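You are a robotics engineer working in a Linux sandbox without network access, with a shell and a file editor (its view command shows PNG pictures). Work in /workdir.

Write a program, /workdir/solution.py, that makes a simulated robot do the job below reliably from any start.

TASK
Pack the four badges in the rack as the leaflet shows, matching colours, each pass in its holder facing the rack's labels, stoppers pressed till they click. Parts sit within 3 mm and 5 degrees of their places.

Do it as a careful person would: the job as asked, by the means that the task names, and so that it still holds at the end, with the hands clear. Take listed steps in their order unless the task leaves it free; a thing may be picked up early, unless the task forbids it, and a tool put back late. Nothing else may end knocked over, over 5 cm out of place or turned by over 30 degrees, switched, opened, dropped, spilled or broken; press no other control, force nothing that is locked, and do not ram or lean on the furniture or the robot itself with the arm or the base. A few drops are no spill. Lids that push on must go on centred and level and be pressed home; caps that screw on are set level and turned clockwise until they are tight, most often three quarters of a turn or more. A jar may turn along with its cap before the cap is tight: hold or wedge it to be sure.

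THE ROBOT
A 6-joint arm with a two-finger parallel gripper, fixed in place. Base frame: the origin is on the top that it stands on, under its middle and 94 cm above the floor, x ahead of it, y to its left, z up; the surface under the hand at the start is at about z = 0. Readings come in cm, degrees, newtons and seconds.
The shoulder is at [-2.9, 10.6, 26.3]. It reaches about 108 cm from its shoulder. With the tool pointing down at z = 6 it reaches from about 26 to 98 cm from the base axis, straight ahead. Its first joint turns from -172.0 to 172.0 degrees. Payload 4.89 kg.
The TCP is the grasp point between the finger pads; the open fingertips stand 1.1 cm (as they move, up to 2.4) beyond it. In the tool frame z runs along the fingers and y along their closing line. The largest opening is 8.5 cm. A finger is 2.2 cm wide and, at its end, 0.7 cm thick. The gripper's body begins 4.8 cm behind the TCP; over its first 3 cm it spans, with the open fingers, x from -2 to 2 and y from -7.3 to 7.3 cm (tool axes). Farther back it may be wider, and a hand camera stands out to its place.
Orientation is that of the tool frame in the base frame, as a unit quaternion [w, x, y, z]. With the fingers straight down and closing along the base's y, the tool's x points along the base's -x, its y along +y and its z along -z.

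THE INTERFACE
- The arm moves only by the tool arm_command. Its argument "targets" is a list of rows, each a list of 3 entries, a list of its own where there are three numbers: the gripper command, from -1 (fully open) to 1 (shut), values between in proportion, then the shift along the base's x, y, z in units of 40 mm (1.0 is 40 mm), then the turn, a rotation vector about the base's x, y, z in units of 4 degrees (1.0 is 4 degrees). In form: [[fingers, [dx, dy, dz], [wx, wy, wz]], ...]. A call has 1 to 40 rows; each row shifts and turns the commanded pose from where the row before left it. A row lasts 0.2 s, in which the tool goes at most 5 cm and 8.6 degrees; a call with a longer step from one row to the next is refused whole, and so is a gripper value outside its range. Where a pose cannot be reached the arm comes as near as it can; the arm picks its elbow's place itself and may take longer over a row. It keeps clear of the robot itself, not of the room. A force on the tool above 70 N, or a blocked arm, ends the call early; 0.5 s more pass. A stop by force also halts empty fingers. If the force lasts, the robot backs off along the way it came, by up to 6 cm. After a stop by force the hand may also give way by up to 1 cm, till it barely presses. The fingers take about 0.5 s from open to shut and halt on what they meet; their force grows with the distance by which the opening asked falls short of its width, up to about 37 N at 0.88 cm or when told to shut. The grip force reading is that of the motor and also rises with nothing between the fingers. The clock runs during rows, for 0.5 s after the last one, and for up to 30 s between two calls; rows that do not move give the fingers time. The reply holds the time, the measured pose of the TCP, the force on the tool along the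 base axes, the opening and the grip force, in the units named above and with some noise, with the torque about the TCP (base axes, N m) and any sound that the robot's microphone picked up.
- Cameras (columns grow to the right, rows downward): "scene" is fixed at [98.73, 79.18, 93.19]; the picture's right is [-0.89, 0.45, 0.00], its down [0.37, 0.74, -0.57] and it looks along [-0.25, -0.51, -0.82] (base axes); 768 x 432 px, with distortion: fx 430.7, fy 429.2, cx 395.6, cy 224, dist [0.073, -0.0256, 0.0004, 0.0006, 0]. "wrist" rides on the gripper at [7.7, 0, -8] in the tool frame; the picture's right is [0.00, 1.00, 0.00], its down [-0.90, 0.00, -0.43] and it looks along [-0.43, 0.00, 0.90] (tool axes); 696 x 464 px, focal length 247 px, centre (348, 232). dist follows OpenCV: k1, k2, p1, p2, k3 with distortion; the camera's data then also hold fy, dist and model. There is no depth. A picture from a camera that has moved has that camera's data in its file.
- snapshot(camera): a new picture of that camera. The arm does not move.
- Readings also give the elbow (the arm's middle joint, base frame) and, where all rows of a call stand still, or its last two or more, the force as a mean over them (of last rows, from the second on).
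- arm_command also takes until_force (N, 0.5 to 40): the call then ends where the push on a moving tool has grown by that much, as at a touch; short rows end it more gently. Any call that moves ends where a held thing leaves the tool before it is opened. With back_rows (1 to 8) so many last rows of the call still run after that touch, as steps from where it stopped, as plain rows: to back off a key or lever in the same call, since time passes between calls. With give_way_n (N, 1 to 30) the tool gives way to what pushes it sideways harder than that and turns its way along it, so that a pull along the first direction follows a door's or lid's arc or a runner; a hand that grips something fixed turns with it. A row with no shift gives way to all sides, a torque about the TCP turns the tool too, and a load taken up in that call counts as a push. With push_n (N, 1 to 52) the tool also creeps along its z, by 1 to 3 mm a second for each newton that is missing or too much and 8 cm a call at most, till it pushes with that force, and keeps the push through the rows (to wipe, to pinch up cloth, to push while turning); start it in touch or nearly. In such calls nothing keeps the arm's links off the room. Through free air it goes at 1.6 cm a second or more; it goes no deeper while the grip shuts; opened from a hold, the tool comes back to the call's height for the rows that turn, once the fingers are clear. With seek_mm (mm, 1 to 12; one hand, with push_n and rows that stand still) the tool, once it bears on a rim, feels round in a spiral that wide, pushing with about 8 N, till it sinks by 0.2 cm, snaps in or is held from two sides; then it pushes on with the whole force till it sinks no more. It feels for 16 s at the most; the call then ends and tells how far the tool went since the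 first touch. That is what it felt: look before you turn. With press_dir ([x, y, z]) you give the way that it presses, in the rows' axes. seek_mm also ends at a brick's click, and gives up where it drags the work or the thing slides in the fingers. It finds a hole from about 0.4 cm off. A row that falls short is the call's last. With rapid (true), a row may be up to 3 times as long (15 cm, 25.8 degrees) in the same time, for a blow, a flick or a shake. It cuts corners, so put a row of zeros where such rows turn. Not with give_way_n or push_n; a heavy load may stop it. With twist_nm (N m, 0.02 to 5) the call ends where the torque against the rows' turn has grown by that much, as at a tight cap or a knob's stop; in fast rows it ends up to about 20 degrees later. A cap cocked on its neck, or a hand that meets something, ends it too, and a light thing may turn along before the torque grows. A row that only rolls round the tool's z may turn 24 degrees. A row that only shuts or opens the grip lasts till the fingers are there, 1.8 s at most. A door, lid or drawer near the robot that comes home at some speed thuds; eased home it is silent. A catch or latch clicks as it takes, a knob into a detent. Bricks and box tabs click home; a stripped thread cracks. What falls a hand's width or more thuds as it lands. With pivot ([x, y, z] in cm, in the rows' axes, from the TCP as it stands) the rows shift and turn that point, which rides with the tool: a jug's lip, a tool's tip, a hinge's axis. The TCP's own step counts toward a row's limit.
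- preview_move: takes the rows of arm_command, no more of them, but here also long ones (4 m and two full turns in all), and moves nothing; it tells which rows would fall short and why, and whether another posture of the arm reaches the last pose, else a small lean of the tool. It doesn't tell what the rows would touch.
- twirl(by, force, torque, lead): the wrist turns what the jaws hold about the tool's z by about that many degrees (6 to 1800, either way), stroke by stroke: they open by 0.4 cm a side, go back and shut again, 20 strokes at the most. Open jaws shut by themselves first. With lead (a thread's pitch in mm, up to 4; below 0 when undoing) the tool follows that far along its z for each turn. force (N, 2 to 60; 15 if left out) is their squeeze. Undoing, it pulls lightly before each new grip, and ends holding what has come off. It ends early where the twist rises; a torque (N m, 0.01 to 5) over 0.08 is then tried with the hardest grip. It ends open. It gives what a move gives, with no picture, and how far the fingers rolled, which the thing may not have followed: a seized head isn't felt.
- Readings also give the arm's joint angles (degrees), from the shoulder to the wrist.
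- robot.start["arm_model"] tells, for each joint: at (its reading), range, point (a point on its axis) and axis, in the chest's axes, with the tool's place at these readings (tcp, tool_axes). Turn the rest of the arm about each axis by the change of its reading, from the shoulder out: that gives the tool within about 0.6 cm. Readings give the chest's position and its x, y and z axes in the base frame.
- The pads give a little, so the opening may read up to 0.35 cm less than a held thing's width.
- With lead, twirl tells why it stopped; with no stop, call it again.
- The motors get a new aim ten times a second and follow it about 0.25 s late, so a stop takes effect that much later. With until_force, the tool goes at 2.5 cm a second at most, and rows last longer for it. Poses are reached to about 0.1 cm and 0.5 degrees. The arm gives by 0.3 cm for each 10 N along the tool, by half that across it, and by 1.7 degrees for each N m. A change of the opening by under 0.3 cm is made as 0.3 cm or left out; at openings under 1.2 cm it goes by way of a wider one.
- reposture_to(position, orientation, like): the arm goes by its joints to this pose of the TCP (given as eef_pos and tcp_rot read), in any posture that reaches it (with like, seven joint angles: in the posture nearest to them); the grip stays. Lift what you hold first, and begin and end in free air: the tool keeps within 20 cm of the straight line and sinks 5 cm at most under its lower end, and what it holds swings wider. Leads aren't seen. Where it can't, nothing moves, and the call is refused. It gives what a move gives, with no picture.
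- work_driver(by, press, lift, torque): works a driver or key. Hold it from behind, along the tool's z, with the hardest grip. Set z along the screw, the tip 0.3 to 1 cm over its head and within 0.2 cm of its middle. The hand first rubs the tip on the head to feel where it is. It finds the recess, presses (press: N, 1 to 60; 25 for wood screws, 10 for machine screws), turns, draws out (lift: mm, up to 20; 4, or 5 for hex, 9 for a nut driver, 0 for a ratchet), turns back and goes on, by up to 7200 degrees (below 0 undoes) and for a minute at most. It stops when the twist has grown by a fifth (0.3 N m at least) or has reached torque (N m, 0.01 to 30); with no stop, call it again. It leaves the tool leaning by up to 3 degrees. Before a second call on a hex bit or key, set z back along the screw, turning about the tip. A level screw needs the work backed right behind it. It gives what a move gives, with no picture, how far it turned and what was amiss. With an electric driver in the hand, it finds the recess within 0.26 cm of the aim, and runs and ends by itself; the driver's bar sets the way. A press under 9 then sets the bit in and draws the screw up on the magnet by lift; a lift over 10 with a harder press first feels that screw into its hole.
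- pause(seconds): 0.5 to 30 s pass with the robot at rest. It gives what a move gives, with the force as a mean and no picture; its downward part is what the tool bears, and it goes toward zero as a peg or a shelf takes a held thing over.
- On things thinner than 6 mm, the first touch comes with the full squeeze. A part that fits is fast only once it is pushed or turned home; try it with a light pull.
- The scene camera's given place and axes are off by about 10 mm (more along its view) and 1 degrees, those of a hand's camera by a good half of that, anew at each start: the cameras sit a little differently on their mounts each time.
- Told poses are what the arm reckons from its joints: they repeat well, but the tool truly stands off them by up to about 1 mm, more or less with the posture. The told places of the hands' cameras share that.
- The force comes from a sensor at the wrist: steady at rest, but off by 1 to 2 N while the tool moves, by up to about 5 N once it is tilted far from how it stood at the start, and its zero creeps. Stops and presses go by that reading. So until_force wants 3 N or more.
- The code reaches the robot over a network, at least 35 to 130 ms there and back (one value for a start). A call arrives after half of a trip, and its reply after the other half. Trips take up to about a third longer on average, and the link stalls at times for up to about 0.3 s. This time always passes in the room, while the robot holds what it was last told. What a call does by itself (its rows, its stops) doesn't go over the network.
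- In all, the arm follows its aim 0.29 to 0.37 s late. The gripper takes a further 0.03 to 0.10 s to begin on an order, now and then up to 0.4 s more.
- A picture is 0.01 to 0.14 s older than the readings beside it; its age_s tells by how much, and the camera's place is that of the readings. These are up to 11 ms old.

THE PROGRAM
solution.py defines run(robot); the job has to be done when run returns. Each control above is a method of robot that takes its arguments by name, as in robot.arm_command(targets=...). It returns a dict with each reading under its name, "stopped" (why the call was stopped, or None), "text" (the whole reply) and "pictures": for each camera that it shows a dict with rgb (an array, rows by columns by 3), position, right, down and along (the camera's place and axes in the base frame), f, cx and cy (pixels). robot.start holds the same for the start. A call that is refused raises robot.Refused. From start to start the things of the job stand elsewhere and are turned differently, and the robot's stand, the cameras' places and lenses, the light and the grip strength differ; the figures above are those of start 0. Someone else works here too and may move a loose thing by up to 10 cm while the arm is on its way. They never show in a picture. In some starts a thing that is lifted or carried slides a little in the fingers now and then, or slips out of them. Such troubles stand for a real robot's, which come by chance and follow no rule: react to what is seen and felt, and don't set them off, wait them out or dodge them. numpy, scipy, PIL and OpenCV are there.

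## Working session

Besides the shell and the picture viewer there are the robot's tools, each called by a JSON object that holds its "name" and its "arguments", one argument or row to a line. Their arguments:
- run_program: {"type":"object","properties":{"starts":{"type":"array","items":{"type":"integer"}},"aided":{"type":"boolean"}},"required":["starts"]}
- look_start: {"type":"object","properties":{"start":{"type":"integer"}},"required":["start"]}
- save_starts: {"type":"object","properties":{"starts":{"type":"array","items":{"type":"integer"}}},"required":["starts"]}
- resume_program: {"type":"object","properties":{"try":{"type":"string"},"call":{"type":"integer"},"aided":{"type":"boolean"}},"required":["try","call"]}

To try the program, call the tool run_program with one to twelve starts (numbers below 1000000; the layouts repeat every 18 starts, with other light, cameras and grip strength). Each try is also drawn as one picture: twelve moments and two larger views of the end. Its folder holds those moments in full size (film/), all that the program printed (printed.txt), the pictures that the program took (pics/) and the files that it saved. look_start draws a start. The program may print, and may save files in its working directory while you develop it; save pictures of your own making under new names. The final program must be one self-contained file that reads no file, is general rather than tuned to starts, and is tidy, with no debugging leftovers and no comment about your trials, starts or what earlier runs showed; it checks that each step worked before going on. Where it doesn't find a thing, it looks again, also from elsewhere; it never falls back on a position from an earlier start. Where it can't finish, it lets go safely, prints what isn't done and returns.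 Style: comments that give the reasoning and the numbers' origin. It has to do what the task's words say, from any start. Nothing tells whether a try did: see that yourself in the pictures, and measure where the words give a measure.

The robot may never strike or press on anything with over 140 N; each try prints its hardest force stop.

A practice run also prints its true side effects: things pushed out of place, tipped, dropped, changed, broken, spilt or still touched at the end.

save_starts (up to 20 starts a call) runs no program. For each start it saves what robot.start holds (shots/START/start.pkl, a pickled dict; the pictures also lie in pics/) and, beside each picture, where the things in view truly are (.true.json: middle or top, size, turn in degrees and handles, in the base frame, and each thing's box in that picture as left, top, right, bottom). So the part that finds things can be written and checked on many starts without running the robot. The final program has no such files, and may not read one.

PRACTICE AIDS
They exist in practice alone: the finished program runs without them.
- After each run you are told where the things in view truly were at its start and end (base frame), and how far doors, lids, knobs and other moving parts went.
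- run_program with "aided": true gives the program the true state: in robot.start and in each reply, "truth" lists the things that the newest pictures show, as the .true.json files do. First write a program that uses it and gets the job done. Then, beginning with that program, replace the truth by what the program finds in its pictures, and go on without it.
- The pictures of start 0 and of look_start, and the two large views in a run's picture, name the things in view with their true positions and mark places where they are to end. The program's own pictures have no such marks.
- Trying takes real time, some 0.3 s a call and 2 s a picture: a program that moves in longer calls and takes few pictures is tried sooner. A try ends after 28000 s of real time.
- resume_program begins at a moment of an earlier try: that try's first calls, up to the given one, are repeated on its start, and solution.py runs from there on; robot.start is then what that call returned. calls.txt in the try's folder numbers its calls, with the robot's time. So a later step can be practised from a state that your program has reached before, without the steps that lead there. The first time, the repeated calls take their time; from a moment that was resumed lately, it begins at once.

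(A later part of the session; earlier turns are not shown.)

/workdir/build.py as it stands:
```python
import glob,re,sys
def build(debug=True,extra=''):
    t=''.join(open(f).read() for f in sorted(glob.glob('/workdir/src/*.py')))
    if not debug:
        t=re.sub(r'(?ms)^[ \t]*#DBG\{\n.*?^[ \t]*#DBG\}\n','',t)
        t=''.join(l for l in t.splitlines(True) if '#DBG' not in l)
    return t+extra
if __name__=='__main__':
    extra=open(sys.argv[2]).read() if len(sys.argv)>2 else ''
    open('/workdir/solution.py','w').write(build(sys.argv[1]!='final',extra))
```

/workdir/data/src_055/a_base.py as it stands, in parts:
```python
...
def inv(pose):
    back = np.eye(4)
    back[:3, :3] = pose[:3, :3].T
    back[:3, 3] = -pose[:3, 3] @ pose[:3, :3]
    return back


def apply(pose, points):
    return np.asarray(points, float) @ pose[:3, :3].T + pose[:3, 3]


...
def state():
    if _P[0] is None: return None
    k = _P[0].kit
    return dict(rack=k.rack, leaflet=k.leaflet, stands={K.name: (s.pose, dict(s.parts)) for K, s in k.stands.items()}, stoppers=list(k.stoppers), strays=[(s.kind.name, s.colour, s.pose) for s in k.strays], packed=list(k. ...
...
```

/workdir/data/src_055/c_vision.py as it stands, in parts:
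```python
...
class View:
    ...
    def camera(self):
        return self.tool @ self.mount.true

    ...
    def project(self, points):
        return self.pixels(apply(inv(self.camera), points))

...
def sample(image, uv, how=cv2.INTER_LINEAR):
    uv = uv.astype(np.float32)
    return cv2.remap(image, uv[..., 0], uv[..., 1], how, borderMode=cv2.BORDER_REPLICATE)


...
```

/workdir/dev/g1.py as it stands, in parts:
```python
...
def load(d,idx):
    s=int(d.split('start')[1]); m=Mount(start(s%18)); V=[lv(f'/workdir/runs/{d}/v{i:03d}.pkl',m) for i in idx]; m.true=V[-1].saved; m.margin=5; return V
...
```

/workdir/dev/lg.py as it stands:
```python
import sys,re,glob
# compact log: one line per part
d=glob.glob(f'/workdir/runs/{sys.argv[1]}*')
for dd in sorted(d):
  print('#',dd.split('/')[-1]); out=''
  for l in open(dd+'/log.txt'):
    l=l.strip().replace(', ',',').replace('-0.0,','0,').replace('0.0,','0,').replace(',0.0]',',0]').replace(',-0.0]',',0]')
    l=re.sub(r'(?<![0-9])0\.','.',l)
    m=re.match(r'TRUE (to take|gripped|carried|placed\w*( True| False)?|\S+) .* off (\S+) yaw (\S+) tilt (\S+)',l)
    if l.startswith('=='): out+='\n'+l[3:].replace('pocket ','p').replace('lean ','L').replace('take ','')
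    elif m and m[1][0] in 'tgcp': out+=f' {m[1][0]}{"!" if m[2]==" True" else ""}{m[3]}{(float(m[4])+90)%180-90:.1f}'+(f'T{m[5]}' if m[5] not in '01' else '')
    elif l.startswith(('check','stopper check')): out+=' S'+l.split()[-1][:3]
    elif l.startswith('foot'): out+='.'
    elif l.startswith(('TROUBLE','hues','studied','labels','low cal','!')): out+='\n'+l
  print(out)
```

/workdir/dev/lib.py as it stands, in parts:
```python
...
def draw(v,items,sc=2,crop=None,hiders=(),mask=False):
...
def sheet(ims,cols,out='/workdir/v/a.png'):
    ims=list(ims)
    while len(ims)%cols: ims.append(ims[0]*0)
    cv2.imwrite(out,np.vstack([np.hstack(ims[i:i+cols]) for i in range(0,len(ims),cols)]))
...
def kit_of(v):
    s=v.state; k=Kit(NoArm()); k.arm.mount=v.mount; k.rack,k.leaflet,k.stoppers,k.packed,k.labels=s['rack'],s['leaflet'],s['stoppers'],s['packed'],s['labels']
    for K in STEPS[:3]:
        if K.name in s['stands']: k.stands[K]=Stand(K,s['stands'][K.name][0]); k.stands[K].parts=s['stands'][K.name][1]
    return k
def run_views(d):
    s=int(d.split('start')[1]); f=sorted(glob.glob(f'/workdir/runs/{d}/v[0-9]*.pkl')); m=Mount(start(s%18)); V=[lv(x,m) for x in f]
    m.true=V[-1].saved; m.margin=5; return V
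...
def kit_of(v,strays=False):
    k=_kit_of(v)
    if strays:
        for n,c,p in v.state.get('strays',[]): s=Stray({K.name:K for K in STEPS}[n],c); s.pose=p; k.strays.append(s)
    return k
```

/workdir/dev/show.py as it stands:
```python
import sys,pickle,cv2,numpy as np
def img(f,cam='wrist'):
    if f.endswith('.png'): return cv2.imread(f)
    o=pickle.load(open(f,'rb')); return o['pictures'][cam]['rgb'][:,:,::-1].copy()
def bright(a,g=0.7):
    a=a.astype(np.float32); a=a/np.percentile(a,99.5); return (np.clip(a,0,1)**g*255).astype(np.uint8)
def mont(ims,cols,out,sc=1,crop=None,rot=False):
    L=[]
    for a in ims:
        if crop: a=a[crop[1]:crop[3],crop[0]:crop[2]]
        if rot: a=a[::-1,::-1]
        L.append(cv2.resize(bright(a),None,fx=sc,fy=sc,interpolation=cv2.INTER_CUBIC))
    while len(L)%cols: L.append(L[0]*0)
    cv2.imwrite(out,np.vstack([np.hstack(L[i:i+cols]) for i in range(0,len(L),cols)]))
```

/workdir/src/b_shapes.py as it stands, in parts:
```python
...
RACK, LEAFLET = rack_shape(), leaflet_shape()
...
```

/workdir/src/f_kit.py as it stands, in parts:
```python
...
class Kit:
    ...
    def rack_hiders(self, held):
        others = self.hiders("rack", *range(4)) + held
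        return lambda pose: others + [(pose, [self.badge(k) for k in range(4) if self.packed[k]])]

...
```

View /workdir/runs/055_start165/film.png

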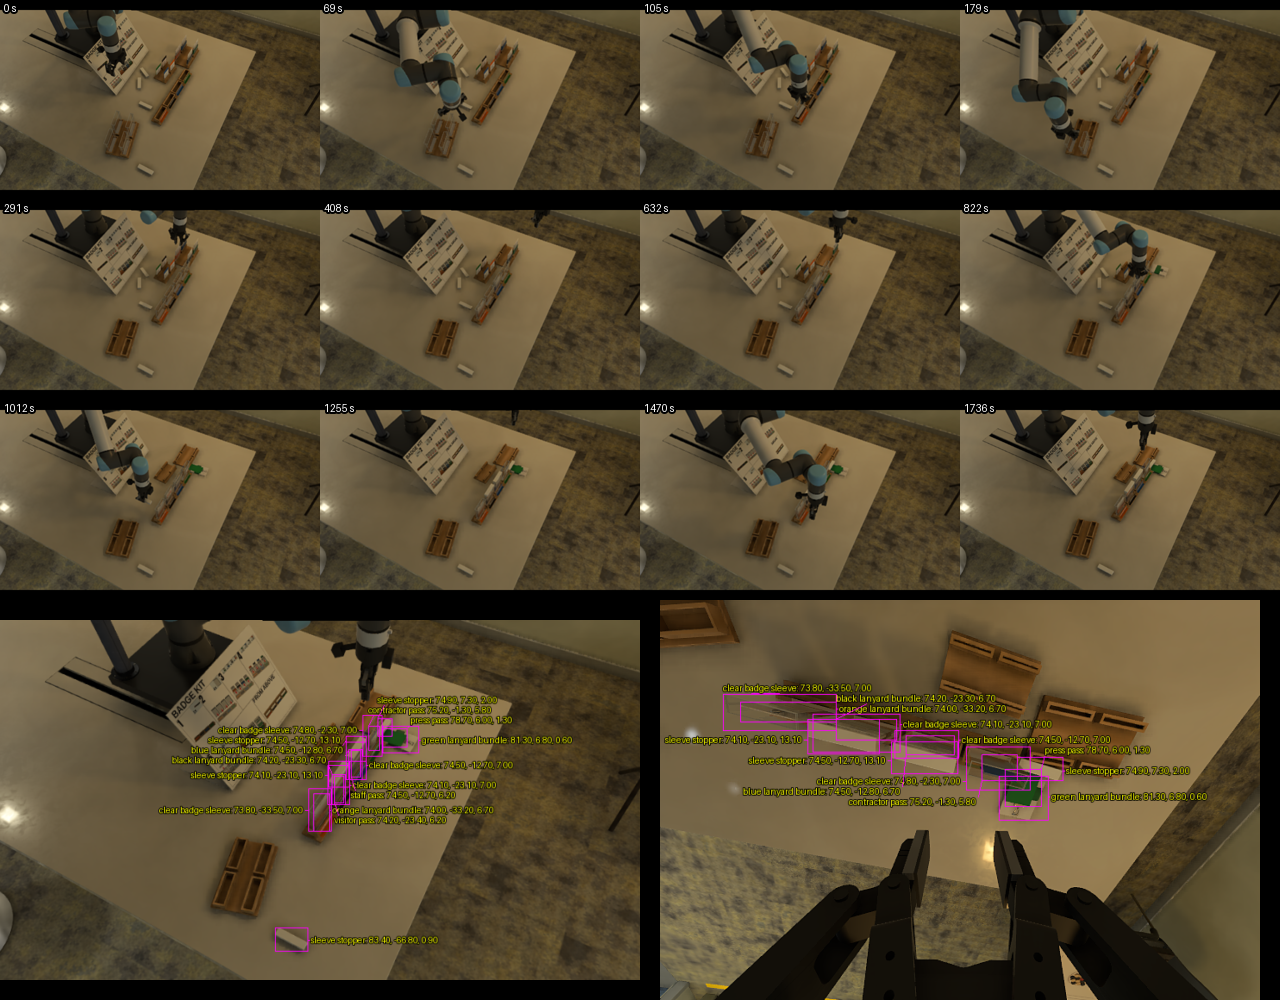

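```bash
cd /workdir && python dev/lg.py 055_start143 | cut -c1-260 | head -50; grep -n "^check\|studied rack\|^look.*\(over pocket\|study rack\)\|calibration" runs/055_start165/log.txt | head -50; cat dev/g1.py dev/lib.py
```

```text
# 055_start143

labels [.13,1.66] [[.74,-1.42,-1.29],[.24,-.39,-2.12],[-.54,.5,-1.15],[-.69,-.85,-1.38]]
low calibration [80.04,25.01,-89.85] .89 [7.09,.07,-8.07]
studied sleeve [70.18,-12.77,86.85] .87 2
sleeve (5.3,3.8) (None,0) p3 L.0 S.75 t[-.02,-.04,0]0.2 g[-.01,-.07,0]0.3 c[0,-.05,.02]-0.4 S.84... p[.02,-.03,0]-0.1
sleeve (-5.3,3.8) (None,0) p2 L.0 S.9 t[-.03,-.02,0]0.2 g[-.03,-.04,0]0.1 c[.01,-.01,-.02]0.2 S.82... p[.01,-.05,0]-0.1
sleeve (5.3,-3.8) (None,0) p0 L.0 S.88 t[.02,-.04,0]0.2 g[.02,-.01,0]0.2 c[.04,-.07,.06]0.0 S.76... p[-.02,-.14,0]0.0
sleeve (-5.3,-3.8) (None,0) p1 L.0 S.92 t[-.02,-.06,0]0.1 g[-.02,-.01,0]-0.7 c[-.04,-.04,.02]-0.2 S.83... p[-.01,-.06,0]0.0
studied bundle [73.25,60.66,119.92] .83 3
hues [[.11,-.06,-1.63],[.44,-.2,-.93],[-.32,-.36,-1.36],[-.13,.28,-.92]] ('black','orange','green','blue') votes [-3.54,-3.68,-3.53,-3.63]
bundle (-4.8,4.2) ('orange',180) p0 L.0 S.83 t[.02,.05,0]0.1 g[-.02,.19,0]0.0 c[.01,.2,-.01]-0.1 S.73... p[.01,.06,0]0.0
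bundle (4.8,4.2) ('blue',180) p2 L.0 S.56
studied bundle [73.24,60.64,119.91] .93 3 t[-.04,.13,0]0.1 g[-.04,.16,0]0.1 c[-.06,.2,-.05]0.0 S.81... p[.08,.08,0]0.1
slide bundle [-.42,1.96,-30.0] [4.8,4.2] L.0 S.98
! slid [.01,.01,.26] None
bundle (-4.8,-4.2) ('black',180) p1 L.0 S.9 t[-.05,-.01,0]-0.5 g[-.05,.14,0]0.5 c[-.05,.22,.02]-0.1 S.74... p[-.29,.08,0]-0.1
bundle (4.8,-4.2) ('green',180) p3 L20.0 S.99 t[-.07,.03,0]-0.6 g[-.07,.16,0]0.5 c[-.07,.22,.02]0.0 S.81... p[-.06,.15,0]0.0
slide bundle [1.34,-1.43,29.32] [4.8,4.2] L.0 S1.0
! slid [.03,-.02,.25] None
studied pass [66.81,38.42,80.86] .78 2
hues [[-.56,.6,-1.02],[-.76,-.63,-1.19],[.72,-1.62,-1.16],[.16,-.15,-1.53]] ('blue','green','orange','black') votes [-4.79,-4.77,-4.81,-4.79]
pass (-3.8,3.0) ('green',180) p3 L.0 S.77 t[-.09,.28,.02]0.0T2 g[-.05,.09,.02]-0.1 c[-.07,0,-.02]0.1 S.78............ p[-.04,.09,.02]-0.2
pass (-3.8,-3.0) ('blue',180) p2 L.0 S.87 t[.02,-.09,.02]0.0T2 g[-.01,.08,.02]-0.2 c[-.03,.07,.04]0.1 S.73............ p[-.03,.05,.02]-0.2
pass (3.8,3.0) ('black',180) p1 L.0 S.72 t[-.04,-.06,.02]-0.2T2 g[-.05,.06,.02]-0.2 c[.03,.08,.01]-0.3 S.54
! studied rack [-.66,-.06,-.02] .72 2 c[0,.08,-.01]-0.3............ p[.43,.07,.02]0.8
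pass (3.8,-3.0) ('orange',180) p0 L.0 S.88 t[-.08,-.12,.02]0.0T2 g[-.01,.11,.02]-0.1 c[0,.04,-.01]0.0 S.69................ p[.37,.1,.02]-0.1
stopper [61.74,24.07,5.74] p3 L.0 S.95 t[.07,0,.05]0.0
! tracked 6 .61 [71.51,22.07,.91] z [-.01,.02,1.0] y [.08,-1.0,.02] t[-.1,-.03,-.01]0.1
! tracked 10 .61 [71.5,22.04,.88] z [-.01,.05,1.0] y [-.08,1.0,-.05] t[.1,.05,.02]0.2
! tracked 0 0 [0,0,0] z [0,0,1.0] t[.1,.03,.01]0.2
! setback the grip read .0 cm
! truth []
stopper [70.69,15.29,19.37] p3 L.0 S.96 t[.05,.02,.05]-0.4 g[.05,.02,.05]-0.3 c[.05,-.02,-.02]0.2 S.72....
! gauge .02...... p![-.63,-.06,.05]-0.1
stopper [62.52,4.27,67.61] p2 L.0 S.95 t[.02,-.06,.05]0.2 g[.02,-.05,.05]0.4 c[0,-.04,-.03]-0.4 S.66....
! gauge .0.............. p![-.51,-.05,.05]-0.3
stopper [48.22,5.67,118.38] p1 L.0 S.71 t[-.07,-.06,.05]0.3 g[-.07,-.05,.05]0.1 c[-.02,-.04,.01]-0.2 S.51....
! gauge -.01...... p![-.51,-.13,.05]0.0
stopper [71.5,22.07,4.8] p0 L.0 S1.0 t[.12,.04,.05]0.1 g[.02,-.06,.05]-0.2 c[.06,.05,.03]0.0 S.58....
! gauge -.03............ p![.63,.06,.05]-0.1
30:high calibration [75.1, -19.93, 90.03] 0.86 [8.11, -0.24, -8.57]
48:low calibration [75.1, -19.94, -89.92] 0.87 [8.1, -0.18, -8.54]
76:check [0.03, -0.02, 0.11] 0.83 0.8
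91:look 17 over pocket [75.1, -35.55, 26.32]
94:check [0.01, -0.02, -0.02] 0.84 0.82
121:check [-0.04, -0.01, -0.0] 0.9 0.9
135:look 21 over pocket [75.07, -25.18, 26.27]
138:check [0.0, -0.0, -0.02] 0.83 0.82
165:check [0.0, 0.02, 0.01] 0.87 0.84
179:look 25 over pocket [75.06, -14.75, 26.28]
182:check [-0.01, 0.0, -0.04] 0.84 0.83
209:check [-0.03, -0.03, -0.03] 0.94 0.94
224:look 29 over pocket [75.06, -4.4, 26.27]
227:check [-0.02, 0.01, 0.03] 0.82 0.73
282:check [-0.01, -0.01, 0.0] 0.85 0.87
296:look 35 over pocket [75.1, -35.44, 26.98]
298:check [0.02, -0.05, 0.22] 0.82 0.6
301:look 36 study rack [63.14, -31.89, 29.94]
304:look 37 study rack [87.12, -27.91, 29.93]
305:! studied rack [0.58, -0.0, 0.08] 0.77 2
308:look 38 over pocket [75.14, -36.01, 27.05]
338:check [-0.01, -0.02, 0.06] 0.99 0.99
352:look 42 over pocket [75.12, -15.28, 27.0]
354:check [0.01, 0.0, 0.14] 0.8 0.73
383:check [0.0, 0.02, 0.02] 0.95 0.93
427:check [0.02, -0.07, 0.07] 0.95 0.98
471:check [0.01, -0.01, 0.17] 0.95 0.99
485:look 64 over pocket [75.1, -25.76, 27.0]
487:check [0.03, -0.01, -0.17] 0.79 0.69
545:check [0.0, -0.05, 0.1] 0.93 0.79
559:look 68 over pocket [75.04, -5.01, 26.98]
561:check [0.03, -0.02, -0.06] 0.83 0.49
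564:look 69 study rack [63.06, -8.62, 29.96]
567:look 70 study rack [87.03, -8.58, 29.94]
568:! studied rack [-10.36, -0.0, -0.25] 0.65 2
572:look 71 over pocket [75.09, 5.39, 26.99]
574:check [0.0, -0.02, -0.07] 0.24 0.02
577:look 72 study rack [63.14, 1.84, 29.94]
580:look 73 study rack [87.01, 1.77, 29.94]
581:! studied rack [-12.34, -0.42, 2.69] 0.49 2
584:look 74 over pocket [74.01, 17.73, 26.97]
586:check [0.02, -0.03, 0.38] 0.49 0.34
589:look 75 study rack [62.13, 13.58, 29.99]
592:look 76 study rack [86.12, 14.62, 29.92]
593:! studied rack [-10.42, -0.37, 1.42] 0.38 2
635:check [-0.05, 0.01, -0.11] 0.91 0.91
657:check [-0.0, -0.01, 0.04] 0.97 0.97
671:look 87 over pocket [74.03, 17.84, 26.99]
673:check [-0.01, -0.01, 0.29] 0.27 0.09
676:look 88 study rack [62.79, -2.28, 29.95]
from fl import *
def episodes(run):
    """(dir, views, truth of the stray, state) for each track_down"""
    out=[]
    for d in sorted(glob.glob(f'/workdir/runs/{run}*')):
        d=d.split('/')[-1]; cur=None
        for l in open(f'/workdir/runs/{d}/log.txt'):
            if l.startswith('look'):
                w=l.split()
                if w[2]=='track':
                    if cur is None or cur['new']: cur=dict(d=d,kind=w[3],v=[],fits=[],new=False); out.append(cur)
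                    cur['v'].append(int(w[1]))
                else: cur=None
            elif l.startswith('! tracked') and cur:
                w=l.split(); n=int(w[2]); vec=[np.array(ast.literal_eval(x)) for x in re.findall(r'\[.*?\]',l)]
                if cur['fits'] and n<=cur['fits'][-1][0]:
                    old=cur; cur=dict(d=d,kind=old['kind'],v=old['v'][-n:],fits=[],new=False); old['v']=old['v'][:-n]; out.append(cur)
                cur['fits'].append((n,float(w[3]),*vec))
    return out
def load(d,idx):
    s=int(d.split('start')[1]); m=Mount(start(s%18)); V=[lv(f'/workdir/runs/{d}/v{i:03d}.pkl',m) for i in idx]; m.true=V[-1].saved; m.margin=5; return V
def fitpose(e,k=-1):
    n,mer,c,z,y=e['fits'][k]; K={K.name:K for K in STEPS}[e['kind']]; return pose_of(c,[np.cross(y,z),y,z])@shift(z=-K.size[2]/2)
if __name__=='__main__':
    E=episodes('035')
    for i,e in enumerate(E): print(i,e['d'],e['v'][:1],len(e['v']),[(f[0],f[1]) for f in e['fits']])
import sys,pickle,json,glob,time
sys.path.insert(0,'/workdir'); sys.path.insert(0,'/workdir/dev')
import build
exec(compile(build.build(),'sol','exec'))
from show import bright,mont,img
np.set_printoptions(precision=2,suppress=True,linewidth=200)
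def start(s): return pickle.load(open(f'/workdir/shots/{s}/start.pkl','rb'))
def truth(s): return json.load(open(f'/workdir/shots/{s}/pics/000_scene.true.json'))['things']
def ldv(f,m,w=None):
    o=pickle.load(open(f,'rb')); return View(o['pictures']['wrist'],o.get('width',8.5) if w is None else w,m)
def draw(v,items,sc=2,crop=None,hiders=(),mask=False):
    im=cv2.resize(bright(v.rgb[:,:,::-1]),None,fx=sc,fy=sc,interpolation=cv2.INTER_CUBIC)
    for shape,pose in items:
        P=apply(pose,shape.points); P=P[v.shows(P,[(pose,shape.blocks),*hiders])]
        for q in (v.project(P)+0.5)*sc-0.5: cv2.circle(im,(int(round(q[0]*16)),int(round(q[1]*16))),14,(255,0,255),-1,cv2.LINE_AA,4)
    if mask:
        c,_=cv2.findContours(cv2.resize(v.free,None,fx=sc,fy=sc,interpolation=0),cv2.RETR_LIST,cv2.CHAIN_APPROX_SIMPLE); cv2.drawContours(im,c,-1,(0,255,0),1)
    if crop: im=im[int(crop[1]*sc):int(crop[3]*sc),int(crop[0]*sc):int(crop[2]*sc)]
    return im
def sheet(ims,cols,out='/workdir/v/a.png'):
    ims=list(ims)
    while len(ims)%cols: ims.append(ims[0]*0)
    cv2.imwrite(out,np.vstack([np.hstack(ims[i:i+cols]) for i in range(0,len(ims),cols)]))
def xyy(T): return np.array([T[0,3],T[1,3],yaw_of(T)])
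def mount4():
    m=Mount(start(4)); _a=np.radians(25.45)
    m.true=m.told@turn(-0.259,0.655,0.139); m.true[:3,3]+=[-0.517,-0.179,-0.78]; m.margin=4; return m
def lv(f,m):
    o=pickle.load(open(f,'rb')); p=dict(o['picture']); p['rgb']=cv2.imdecode(p['rgb'],1)
    v=View(p,o['width'],m); v.truth=o['truth']; v.tag=o['tag']; v.saved=o['mount']; v.state=o.get('state'); return v
def views(d,m): return [lv(f,m) for f in sorted(glob.glob(f'/workdir/{d}/v[0-9]*.pkl'))]
def dm(m): 
    e=inv(m.told)@m.true; return np.r_[e[:3,3],Rotation.from_matrix(e[:3,:3]).as_rotvec(degrees=True)]
def tparts(T,kind):
    out=[]
    for t in T:
        k=[k for k in ('stopper','sleeve','bundle','pass') if k in t['name']][0]
        if k==kind: out.append(shift(t['centre'][0],t['centre'][1],t['foot_top_z'][0])@turn(z=t['yaw']+180))
    return out
def tstand(s,kind):
    T=tparts(truth(s),kind); c=T[0].copy(); c[:3,3]=np.mean([t[:3,3] for t in T],0); c[2,3]=0; return c
def err(a,b):
    e=xyy(inv(b)@a); e[2]=(e[2]+90)%180-90; return e

class NoArm: pass
def kit_of(v):
    s=v.state; k=Kit(NoArm()); k.arm.mount=v.mount; k.rack,k.leaflet,k.stoppers,k.packed,k.labels=s['rack'],s['leaflet'],s['stoppers'],s['packed'],s['labels']
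    for K in STEPS[:3]:
        if K.name in s['stands']: k.stands[K]=Stand(K,s['stands'][K.name][0]); k.stands[K].parts=s['stands'][K.name][1]
    return k
def run_views(d):
    s=int(d.split('start')[1]); f=sorted(glob.glob(f'/workdir/runs/{d}/v[0-9]*.pkl')); m=Mount(start(s%18)); V=[lv(x,m) for x in f]
    m.true=V[-1].saved; m.margin=5; return V
_kit_of=kit_of
def kit_of(v,strays=False):
    k=_kit_of(v)
    if strays:
        for n,c,p in v.state.get('strays',[]): s=Stray({K.name:K for K in STEPS}[n],c); s.pose=p; k.strays.append(s)
    return k
```

```bash
cd /workdir && grep -n "^check\|studied rack\|^look.*\(over pocket\|study rack\)\|calibration" runs/055_start143/log.txt | head -70; grep -c "studied rack" runs/0[45]*/log.txt | grep -v ":0"
```

```text
24:high calibration [80.04, 25.01, 89.99] 0.82 [7.0, 0.11, -8.1]
48:low calibration [80.04, 25.01, -89.85] 0.89 [7.09, 0.07, -8.07]
76:check [-0.02, 0.02, -0.05] 0.76 0.75
90:look 17 over pocket [79.93, 40.59, 26.33]
93:check [0.03, 0.06, -0.04] 0.84 0.84
121:check [0.0, -0.01, 0.05] 0.9 0.9
135:look 21 over pocket [80.03, 30.2, 26.27]
138:check [-0.01, -0.04, 0.03] 0.84 0.82
165:check [-0.01, -0.01, -0.02] 0.9 0.88
179:look 25 over pocket [80.06, 9.37, 26.36]
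182:check [-0.03, -0.01, -0.1] 0.84 0.76
209:check [0.02, 0.03, 0.02] 0.95 0.92
223:look 29 over pocket [80.0, 19.82, 26.37]
226:check [0.01, -0.02, -0.0] 0.8 0.83
269:check [0.02, 0.05, 0.02] 0.8 0.83
283:look 36 over pocket [80.06, 9.43, 27.06]
285:check [0.0, -0.01, 0.01] 0.74 0.73
314:check [0.0, -0.05, 0.17] 0.86 0.56
346:look 44 over pocket [80.06, 30.2, 26.99]
348:check [0.03, -0.02, -0.12] 0.85 0.81
377:check [0.04, -0.04, 0.07] 0.91 0.98
399:check [-0.0, -0.01, 0.37] 0.93 0.9
413:look 49 over pocket [79.96, 19.8, 27.02]
415:check [-0.03, 0.0, 0.13] 0.77 0.74
444:check [-0.03, -0.06, 0.05] 0.97 0.99
458:look 53 over pocket [79.93, 39.8, 27.24]
460:check [0.07, 0.05, -0.03] 0.78 0.81
489:check [0.03, -0.03, -0.07] 1.0 1.0
524:check [0.02, 0.05, 0.13] 0.77 0.77
538:look 60 over pocket [79.99, 40.53, 27.13]
540:check [-0.02, 0.01, 0.17] 0.78 0.78
596:check [-0.01, -0.06, 0.02] 0.88 0.87
610:look 64 over pocket [80.04, 30.08, 27.08]
612:check [-0.01, 0.0, 0.03] 0.72 0.73
668:check [0.02, -0.01, 0.21] 0.73 0.72
682:look 68 over pocket [80.1, 19.77, 27.15]
684:check [-0.03, -0.05, -0.12] 0.77 0.54
687:look 69 study rack [68.11, 16.91, 30.0]
690:look 70 study rack [92.12, 9.0, 29.96]
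691:! studied rack [-0.66, -0.06, -0.02] 0.72 2
694:look 71 over pocket [80.03, 20.42, 27.15]
751:check [-0.02, -0.02, -0.18] 0.88 0.88
765:look 75 over pocket [80.06, 9.95, 27.17]
767:check [-0.04, -0.03, -0.14] 0.79 0.69
912:look 92 over pocket [79.91, 41.29, 27.98]
914:check [0.04, 0.09, 0.01] 0.77 0.72
977:look 96 over pocket [80.05, 30.91, 27.96]
979:check [0.02, 0.01, 0.18] 0.68 0.66
1070:look 100 over pocket [80.15, 20.42, 27.97]
1072:check [0.0, -0.0, -0.23] 0.52 0.51
1134:look 104 over pocket [80.19, 10.02, 28.06]
1136:check [-0.02, -0.05, 0.03] 0.73 0.58
runs/040_start102/log.txt:2
runs/040_start104/log.txt:1
runs/040_start85/log.txt:3
runs/044_start103/log.txt:2
runs/044_start113/log.txt:4
runs/044_start115/log.txt:1
runs/052_start120/log.txt:1
runs/052_start121/log.txt:2
runs/052_start122/log.txt:1
runs/052_start123/log.txt:1
runs/052_start126/log.txt:2
runs/052_start131/log.txt:3
runs/053_start134/log.txt:1
runs/053_start135/log.txt:2
runs/053_start136/log.txt:1
runs/053_start138/log.txt:1
runs/055_start142/log.txt:2
runs/055_start143/log.txt:1
runs/055_start146/log.txt:1
runs/055_start149/log.txt:1
runs/055_start151/log.txt:1
runs/055_start153/log.txt:3
runs/055_start157/log.txt:1
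runs/055_start163/log.txt:1
runs/055_start165/log.txt:10
```

```bash
cd /workdir && for f in runs/0[45]*/log.txt; do grep -B7 "studied rack" $f | grep "^check\|studied rack" | tr '\n' ' ' | sed "s/! studied rack/=>/g; s|^|$(echo $f | cut -d/ -f2) |; s/check/\n    c/g" | head -5; done | grep -v "^$" | cut -c1-140
```

```text
040_start102 
    c [0.05, -0.06, 0.19] 0.84 0.6 => [-0.0, -0.01, 0.07] 0.77 2 
    c [0.0, -0.01, -0.44] 0.67 0.0 => [-0.02, 0.16, -0.75] 0.68 2 040_start104 => [0.0, -0.05, -0.13] 0.78 2 040_start85 
    c [0.0, -0.0, 0.15] 0.86 0.53 => [-0.08, -0.02, 0.08] 0.76 2 
    c [-0.02, 0.02, -0.05] 0.69 0.46 => [-0.04, 0.0, -0.13] 0.83 2 
    c [-0.03, 0.01, 0.14] 0.74 0.48 => [-0.07, -0.0, 0.27] 0.86 2 044_start103 
    c [0.01, 0.04, 0.3] 0.43 0.17000000178813934 => [-0.03, -0.06, -0.0] 0.91 2 
    c [0.02, 0.05, -0.08] 0.74 0.33000001311302185 => [-0.02, -0.0, -0.05] 0.8 2 044_start113 
    c [0.01, 0.02, -0.06] 0.6700000166893005 0.17000000178813934 => [-0.05, -0.05, 0.02] 0.71 2 
    c [0.02, 0.06, -0.0] 0.78 0.0 => [0.09, 0.05, 0.1] 0.85 2 
    c [0.02, 0.01, 0.24] 0.71 0.4 => [-0.05, -0.03, 0.02] 0.74 2 
    c [-0.0, 0.01, -0.15] 0.73 0.48 => [-0.02, -0.03, 0.01] 0.76 2 044_start115 
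    c [0.01, -0.05, 0.38] 0.54 0.17000000178813934 => [0.11, -0.06, 0.31] 0.84 2 052_start120 
    c [-0.0, 0.03, -0.04] 0.26 0.0 => [0.57, -0.03, -0.12] 0.69 2 052_start121 
    c [0.0, 0.01, -0.01] 0.76 0.5 => [-0.06, 0.03, 0.01] 0.86 2 
    c [-0.04, 0.01, 0.09] 0.9 0.67 => [-0.03, 0.08, 0.04] 0.87 2 052_start122 
    c [-0.02, -0.07, -0.03] 0.76 0.49 => [-0.02, -0.05, -0.09] 0.77 2 052_start123 
    c [-0.0, -0.03, -0.15] 0.92 0.69 => [0.02, 0.02, 0.0] 0.74 2 052_start126 
    c [-0.05, 0.02, 0.06] 0.75 0.29 => [0.08, -0.16, -0.06] 0.66 2 
    c [-0.04, -0.06, -0.09] 0.75 0.38 => [-0.03, 0.02, -0.1] 0.64 2 052_start131 
    c [0.0, 0.01, 0.07] 0.59 0.17000000178813934 => [-0.05, 0.01, 0.03] 0.85 2 
    c [0.02, -0.0, -0.03] 0.81 0.33000001311302185 => [0.06, 0.03, 0.04] 0.9 2 
    c [0.01, -0.0, 0.02] 0.75 0.17000000178813934 => [0.01, 0.04, 0.02] 0.89 2 053_start134 
    c [0.03, -0.03, -0.08] 0.96 0.55 => [0.05, -0.06, -0.01] 0.84 2 053_start135 
    c [0.02, -0.02, 0.05] 0.74 0.0 => [0.07, -0.07, 0.07] 0.63 2 
    c [0.01, -0.0, -0.05] 0.57 0.0 => [0.06, -0.04, -0.09] 0.76 2 053_start136 => [0.02, -0.08, -0.0] 0.85 2 053_start138 
    c [-0.0, -0.04, -0.14] 0.81 0.57 => [0.02, -0.01, -0.01] 0.82 2 055_start142 
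    c [0.01, 0.07, -0.04] 0.74 0.17000000178813934 => [-0.01, 0.06, -0.18] 0.81 2 
    c [-0.0, 0.01, 0.24] 0.75 0.0 => [0.0, 0.0, 0.02] 0.83 2 055_start143 
    c [-0.03, -0.05, -0.12] 0.77 0.54 => [-0.66, -0.06, -0.02] 0.72 2 055_start146 
    c [0.0, 0.01, -0.1] 0.74 0.0 => [0.04, 0.04, -0.08] 0.9 2 055_start149 
    c [0.0, -0.0, 0.02] 0.88 0.65 => [0.0, 0.03, -0.1] 0.89 2 055_start151 
    c [0.02, -0.0, 0.07] 0.33000001311302185 0.33000001311302185 => [0.04, 0.05, 0.24] 0.83 2 055_start153 
    c [0.05, 0.04, -0.14] 0.75 0.44 => [0.14, -0.01, -0.14] 0.69 2 
    c [-0.01, -0.01, 0.16] 0.89 0.56 => [-0.59, -0.03, -0.18] 0.72 2 
    c [-0.05, 0.0, 0.26] 0.7 0.05 => [0.51, 0.09, 0.55] 0.74 2 055_start157 
    c [0.02, 0.02, 0.08] 0.8 0.5 => [-0.08, -0.02, 0.15] 0.83 2 055_start163 
    c [0.0, -0.02, 0.03] 0.73 0.5 => [-0.07, -0.03, -0.08] 0.83 2 055_start165 
    c [0.02, -0.05, 0.22] 0.82 0.6 => [0.58, -0.0, 0.08] 0.77 2 
    c [0.03, -0.02, -0.06] 0.83 0.49 => [-10.36, -0.0, -0.25] 0.65 2 
    c [0.0, -0.02, -0.07] 0.24 0.02 => [-12.34, -0.42, 2.69] 0.49 2 
    c [0.02, -0.03, 0.38] 0.49 0.34 => [-10.42, -0.37, 1.42] 0.38 2 
```

```bash
cd /workdir/dev && cat > r1.py <<'E'
from g1 import *
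d='055_start165'
V=load(d,[35,36,37,68,69,70])
ims=[]
true=V[0].state['rack']
for v in V:
    k=kit_of(v); ims.append(draw(v,[(RACK,true)],1,hiders=k.rack_hiders([])(true)))
sheet(ims,2)
E
python r1.py
```

```text
(no output)
```

View /workdir/v/a.png

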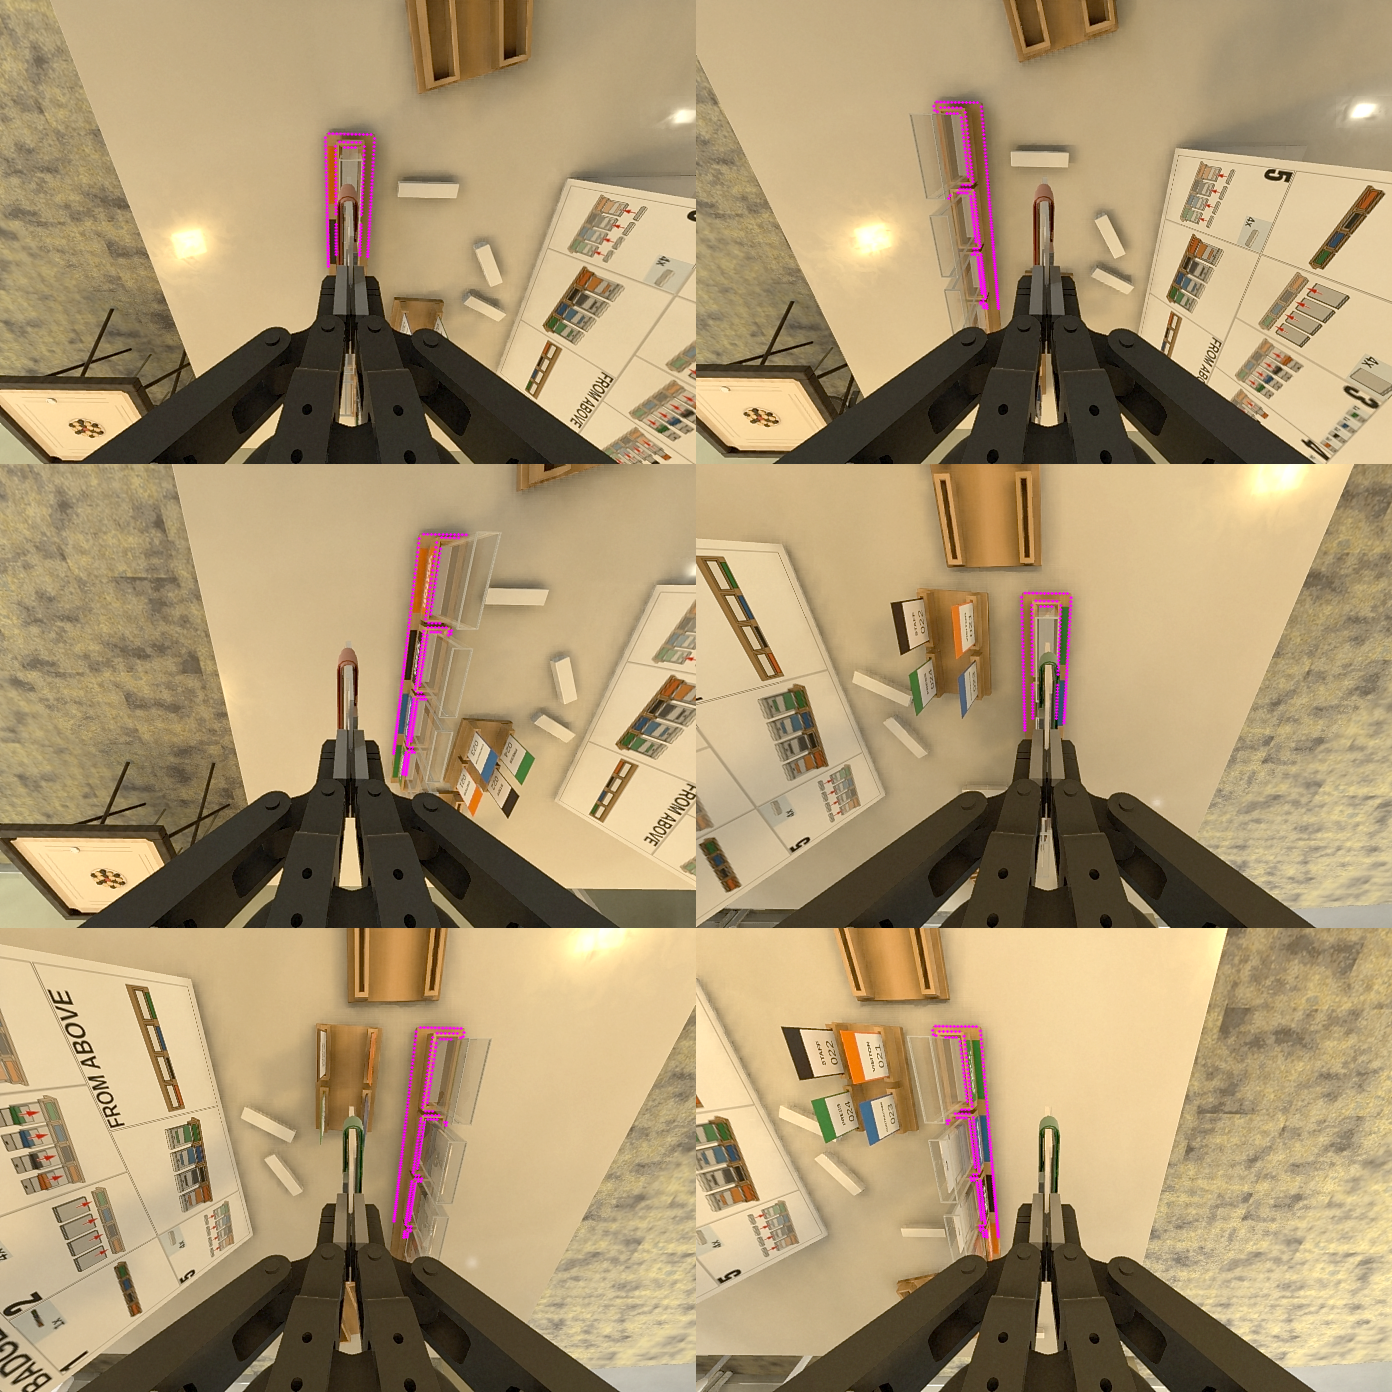

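```bash
cd /workdir/dev && cat > r2.py <<'E'
from g1 import *
ims=[]
for d in ['055_start144','055_start166']:
    V=run_views(d); L=[v for v in V if v.tag in('low','high')]
    rack=[v for v in V if v.tag=='hover'][0].state['rack']
    # base top, z=1.2 ; front wall y=1.745
    cell=0.04
    for v in L[-4:]:
        y,x=np.mgrid[4:-4:-cell,23:-23:-cell]
        g=np.dstack([x,y,np.full_like(x,1.2)]); im=sample(bright(v.rgb[:,:,::-1]),v.project(apply(rack,g)),cv2.INTER_CUBIC)
        for xx in range(-22,23):
            c=int((23-xx)/cell); cv2.line(im,(c,0),(c,8 if xx%5 else 16),(255,0,255),1)
        ims.append(im)
    break
V=run_views('055_start144'); rack=[v for v in V if v.tag=='hover'][0].state['rack']
C=sorted(V[:60],key=lambda v:-apply(inv(rack),v.camera[:3,3])[1]/np.linalg.norm(apply(inv(rack),v.camera[:3,3]))**2)
for v in C[:3]:
    z,x=np.mgrid[5:0:-cell,23:-23:-cell]
    g=np.dstack([x,np.full_like(x,1.745),z]); im=sample(bright(v.rgb[:,:,::-1]),v.project(apply(rack,g)),cv2.INTER_CUBIC); ims.append(im[:,:ims[0].shape[1]]); print(v.tag,apply(inv(rack),v.camera[:3,3]))
cv2.imwrite('/workdir/v/a.png',np.vstack(ims))
E
python r2.py
```

```text
low [ 1.09  4.9  24.2 ]
low [11.97  5.94 24.26]
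study sleeve [33.53  8.53 29.27]
```

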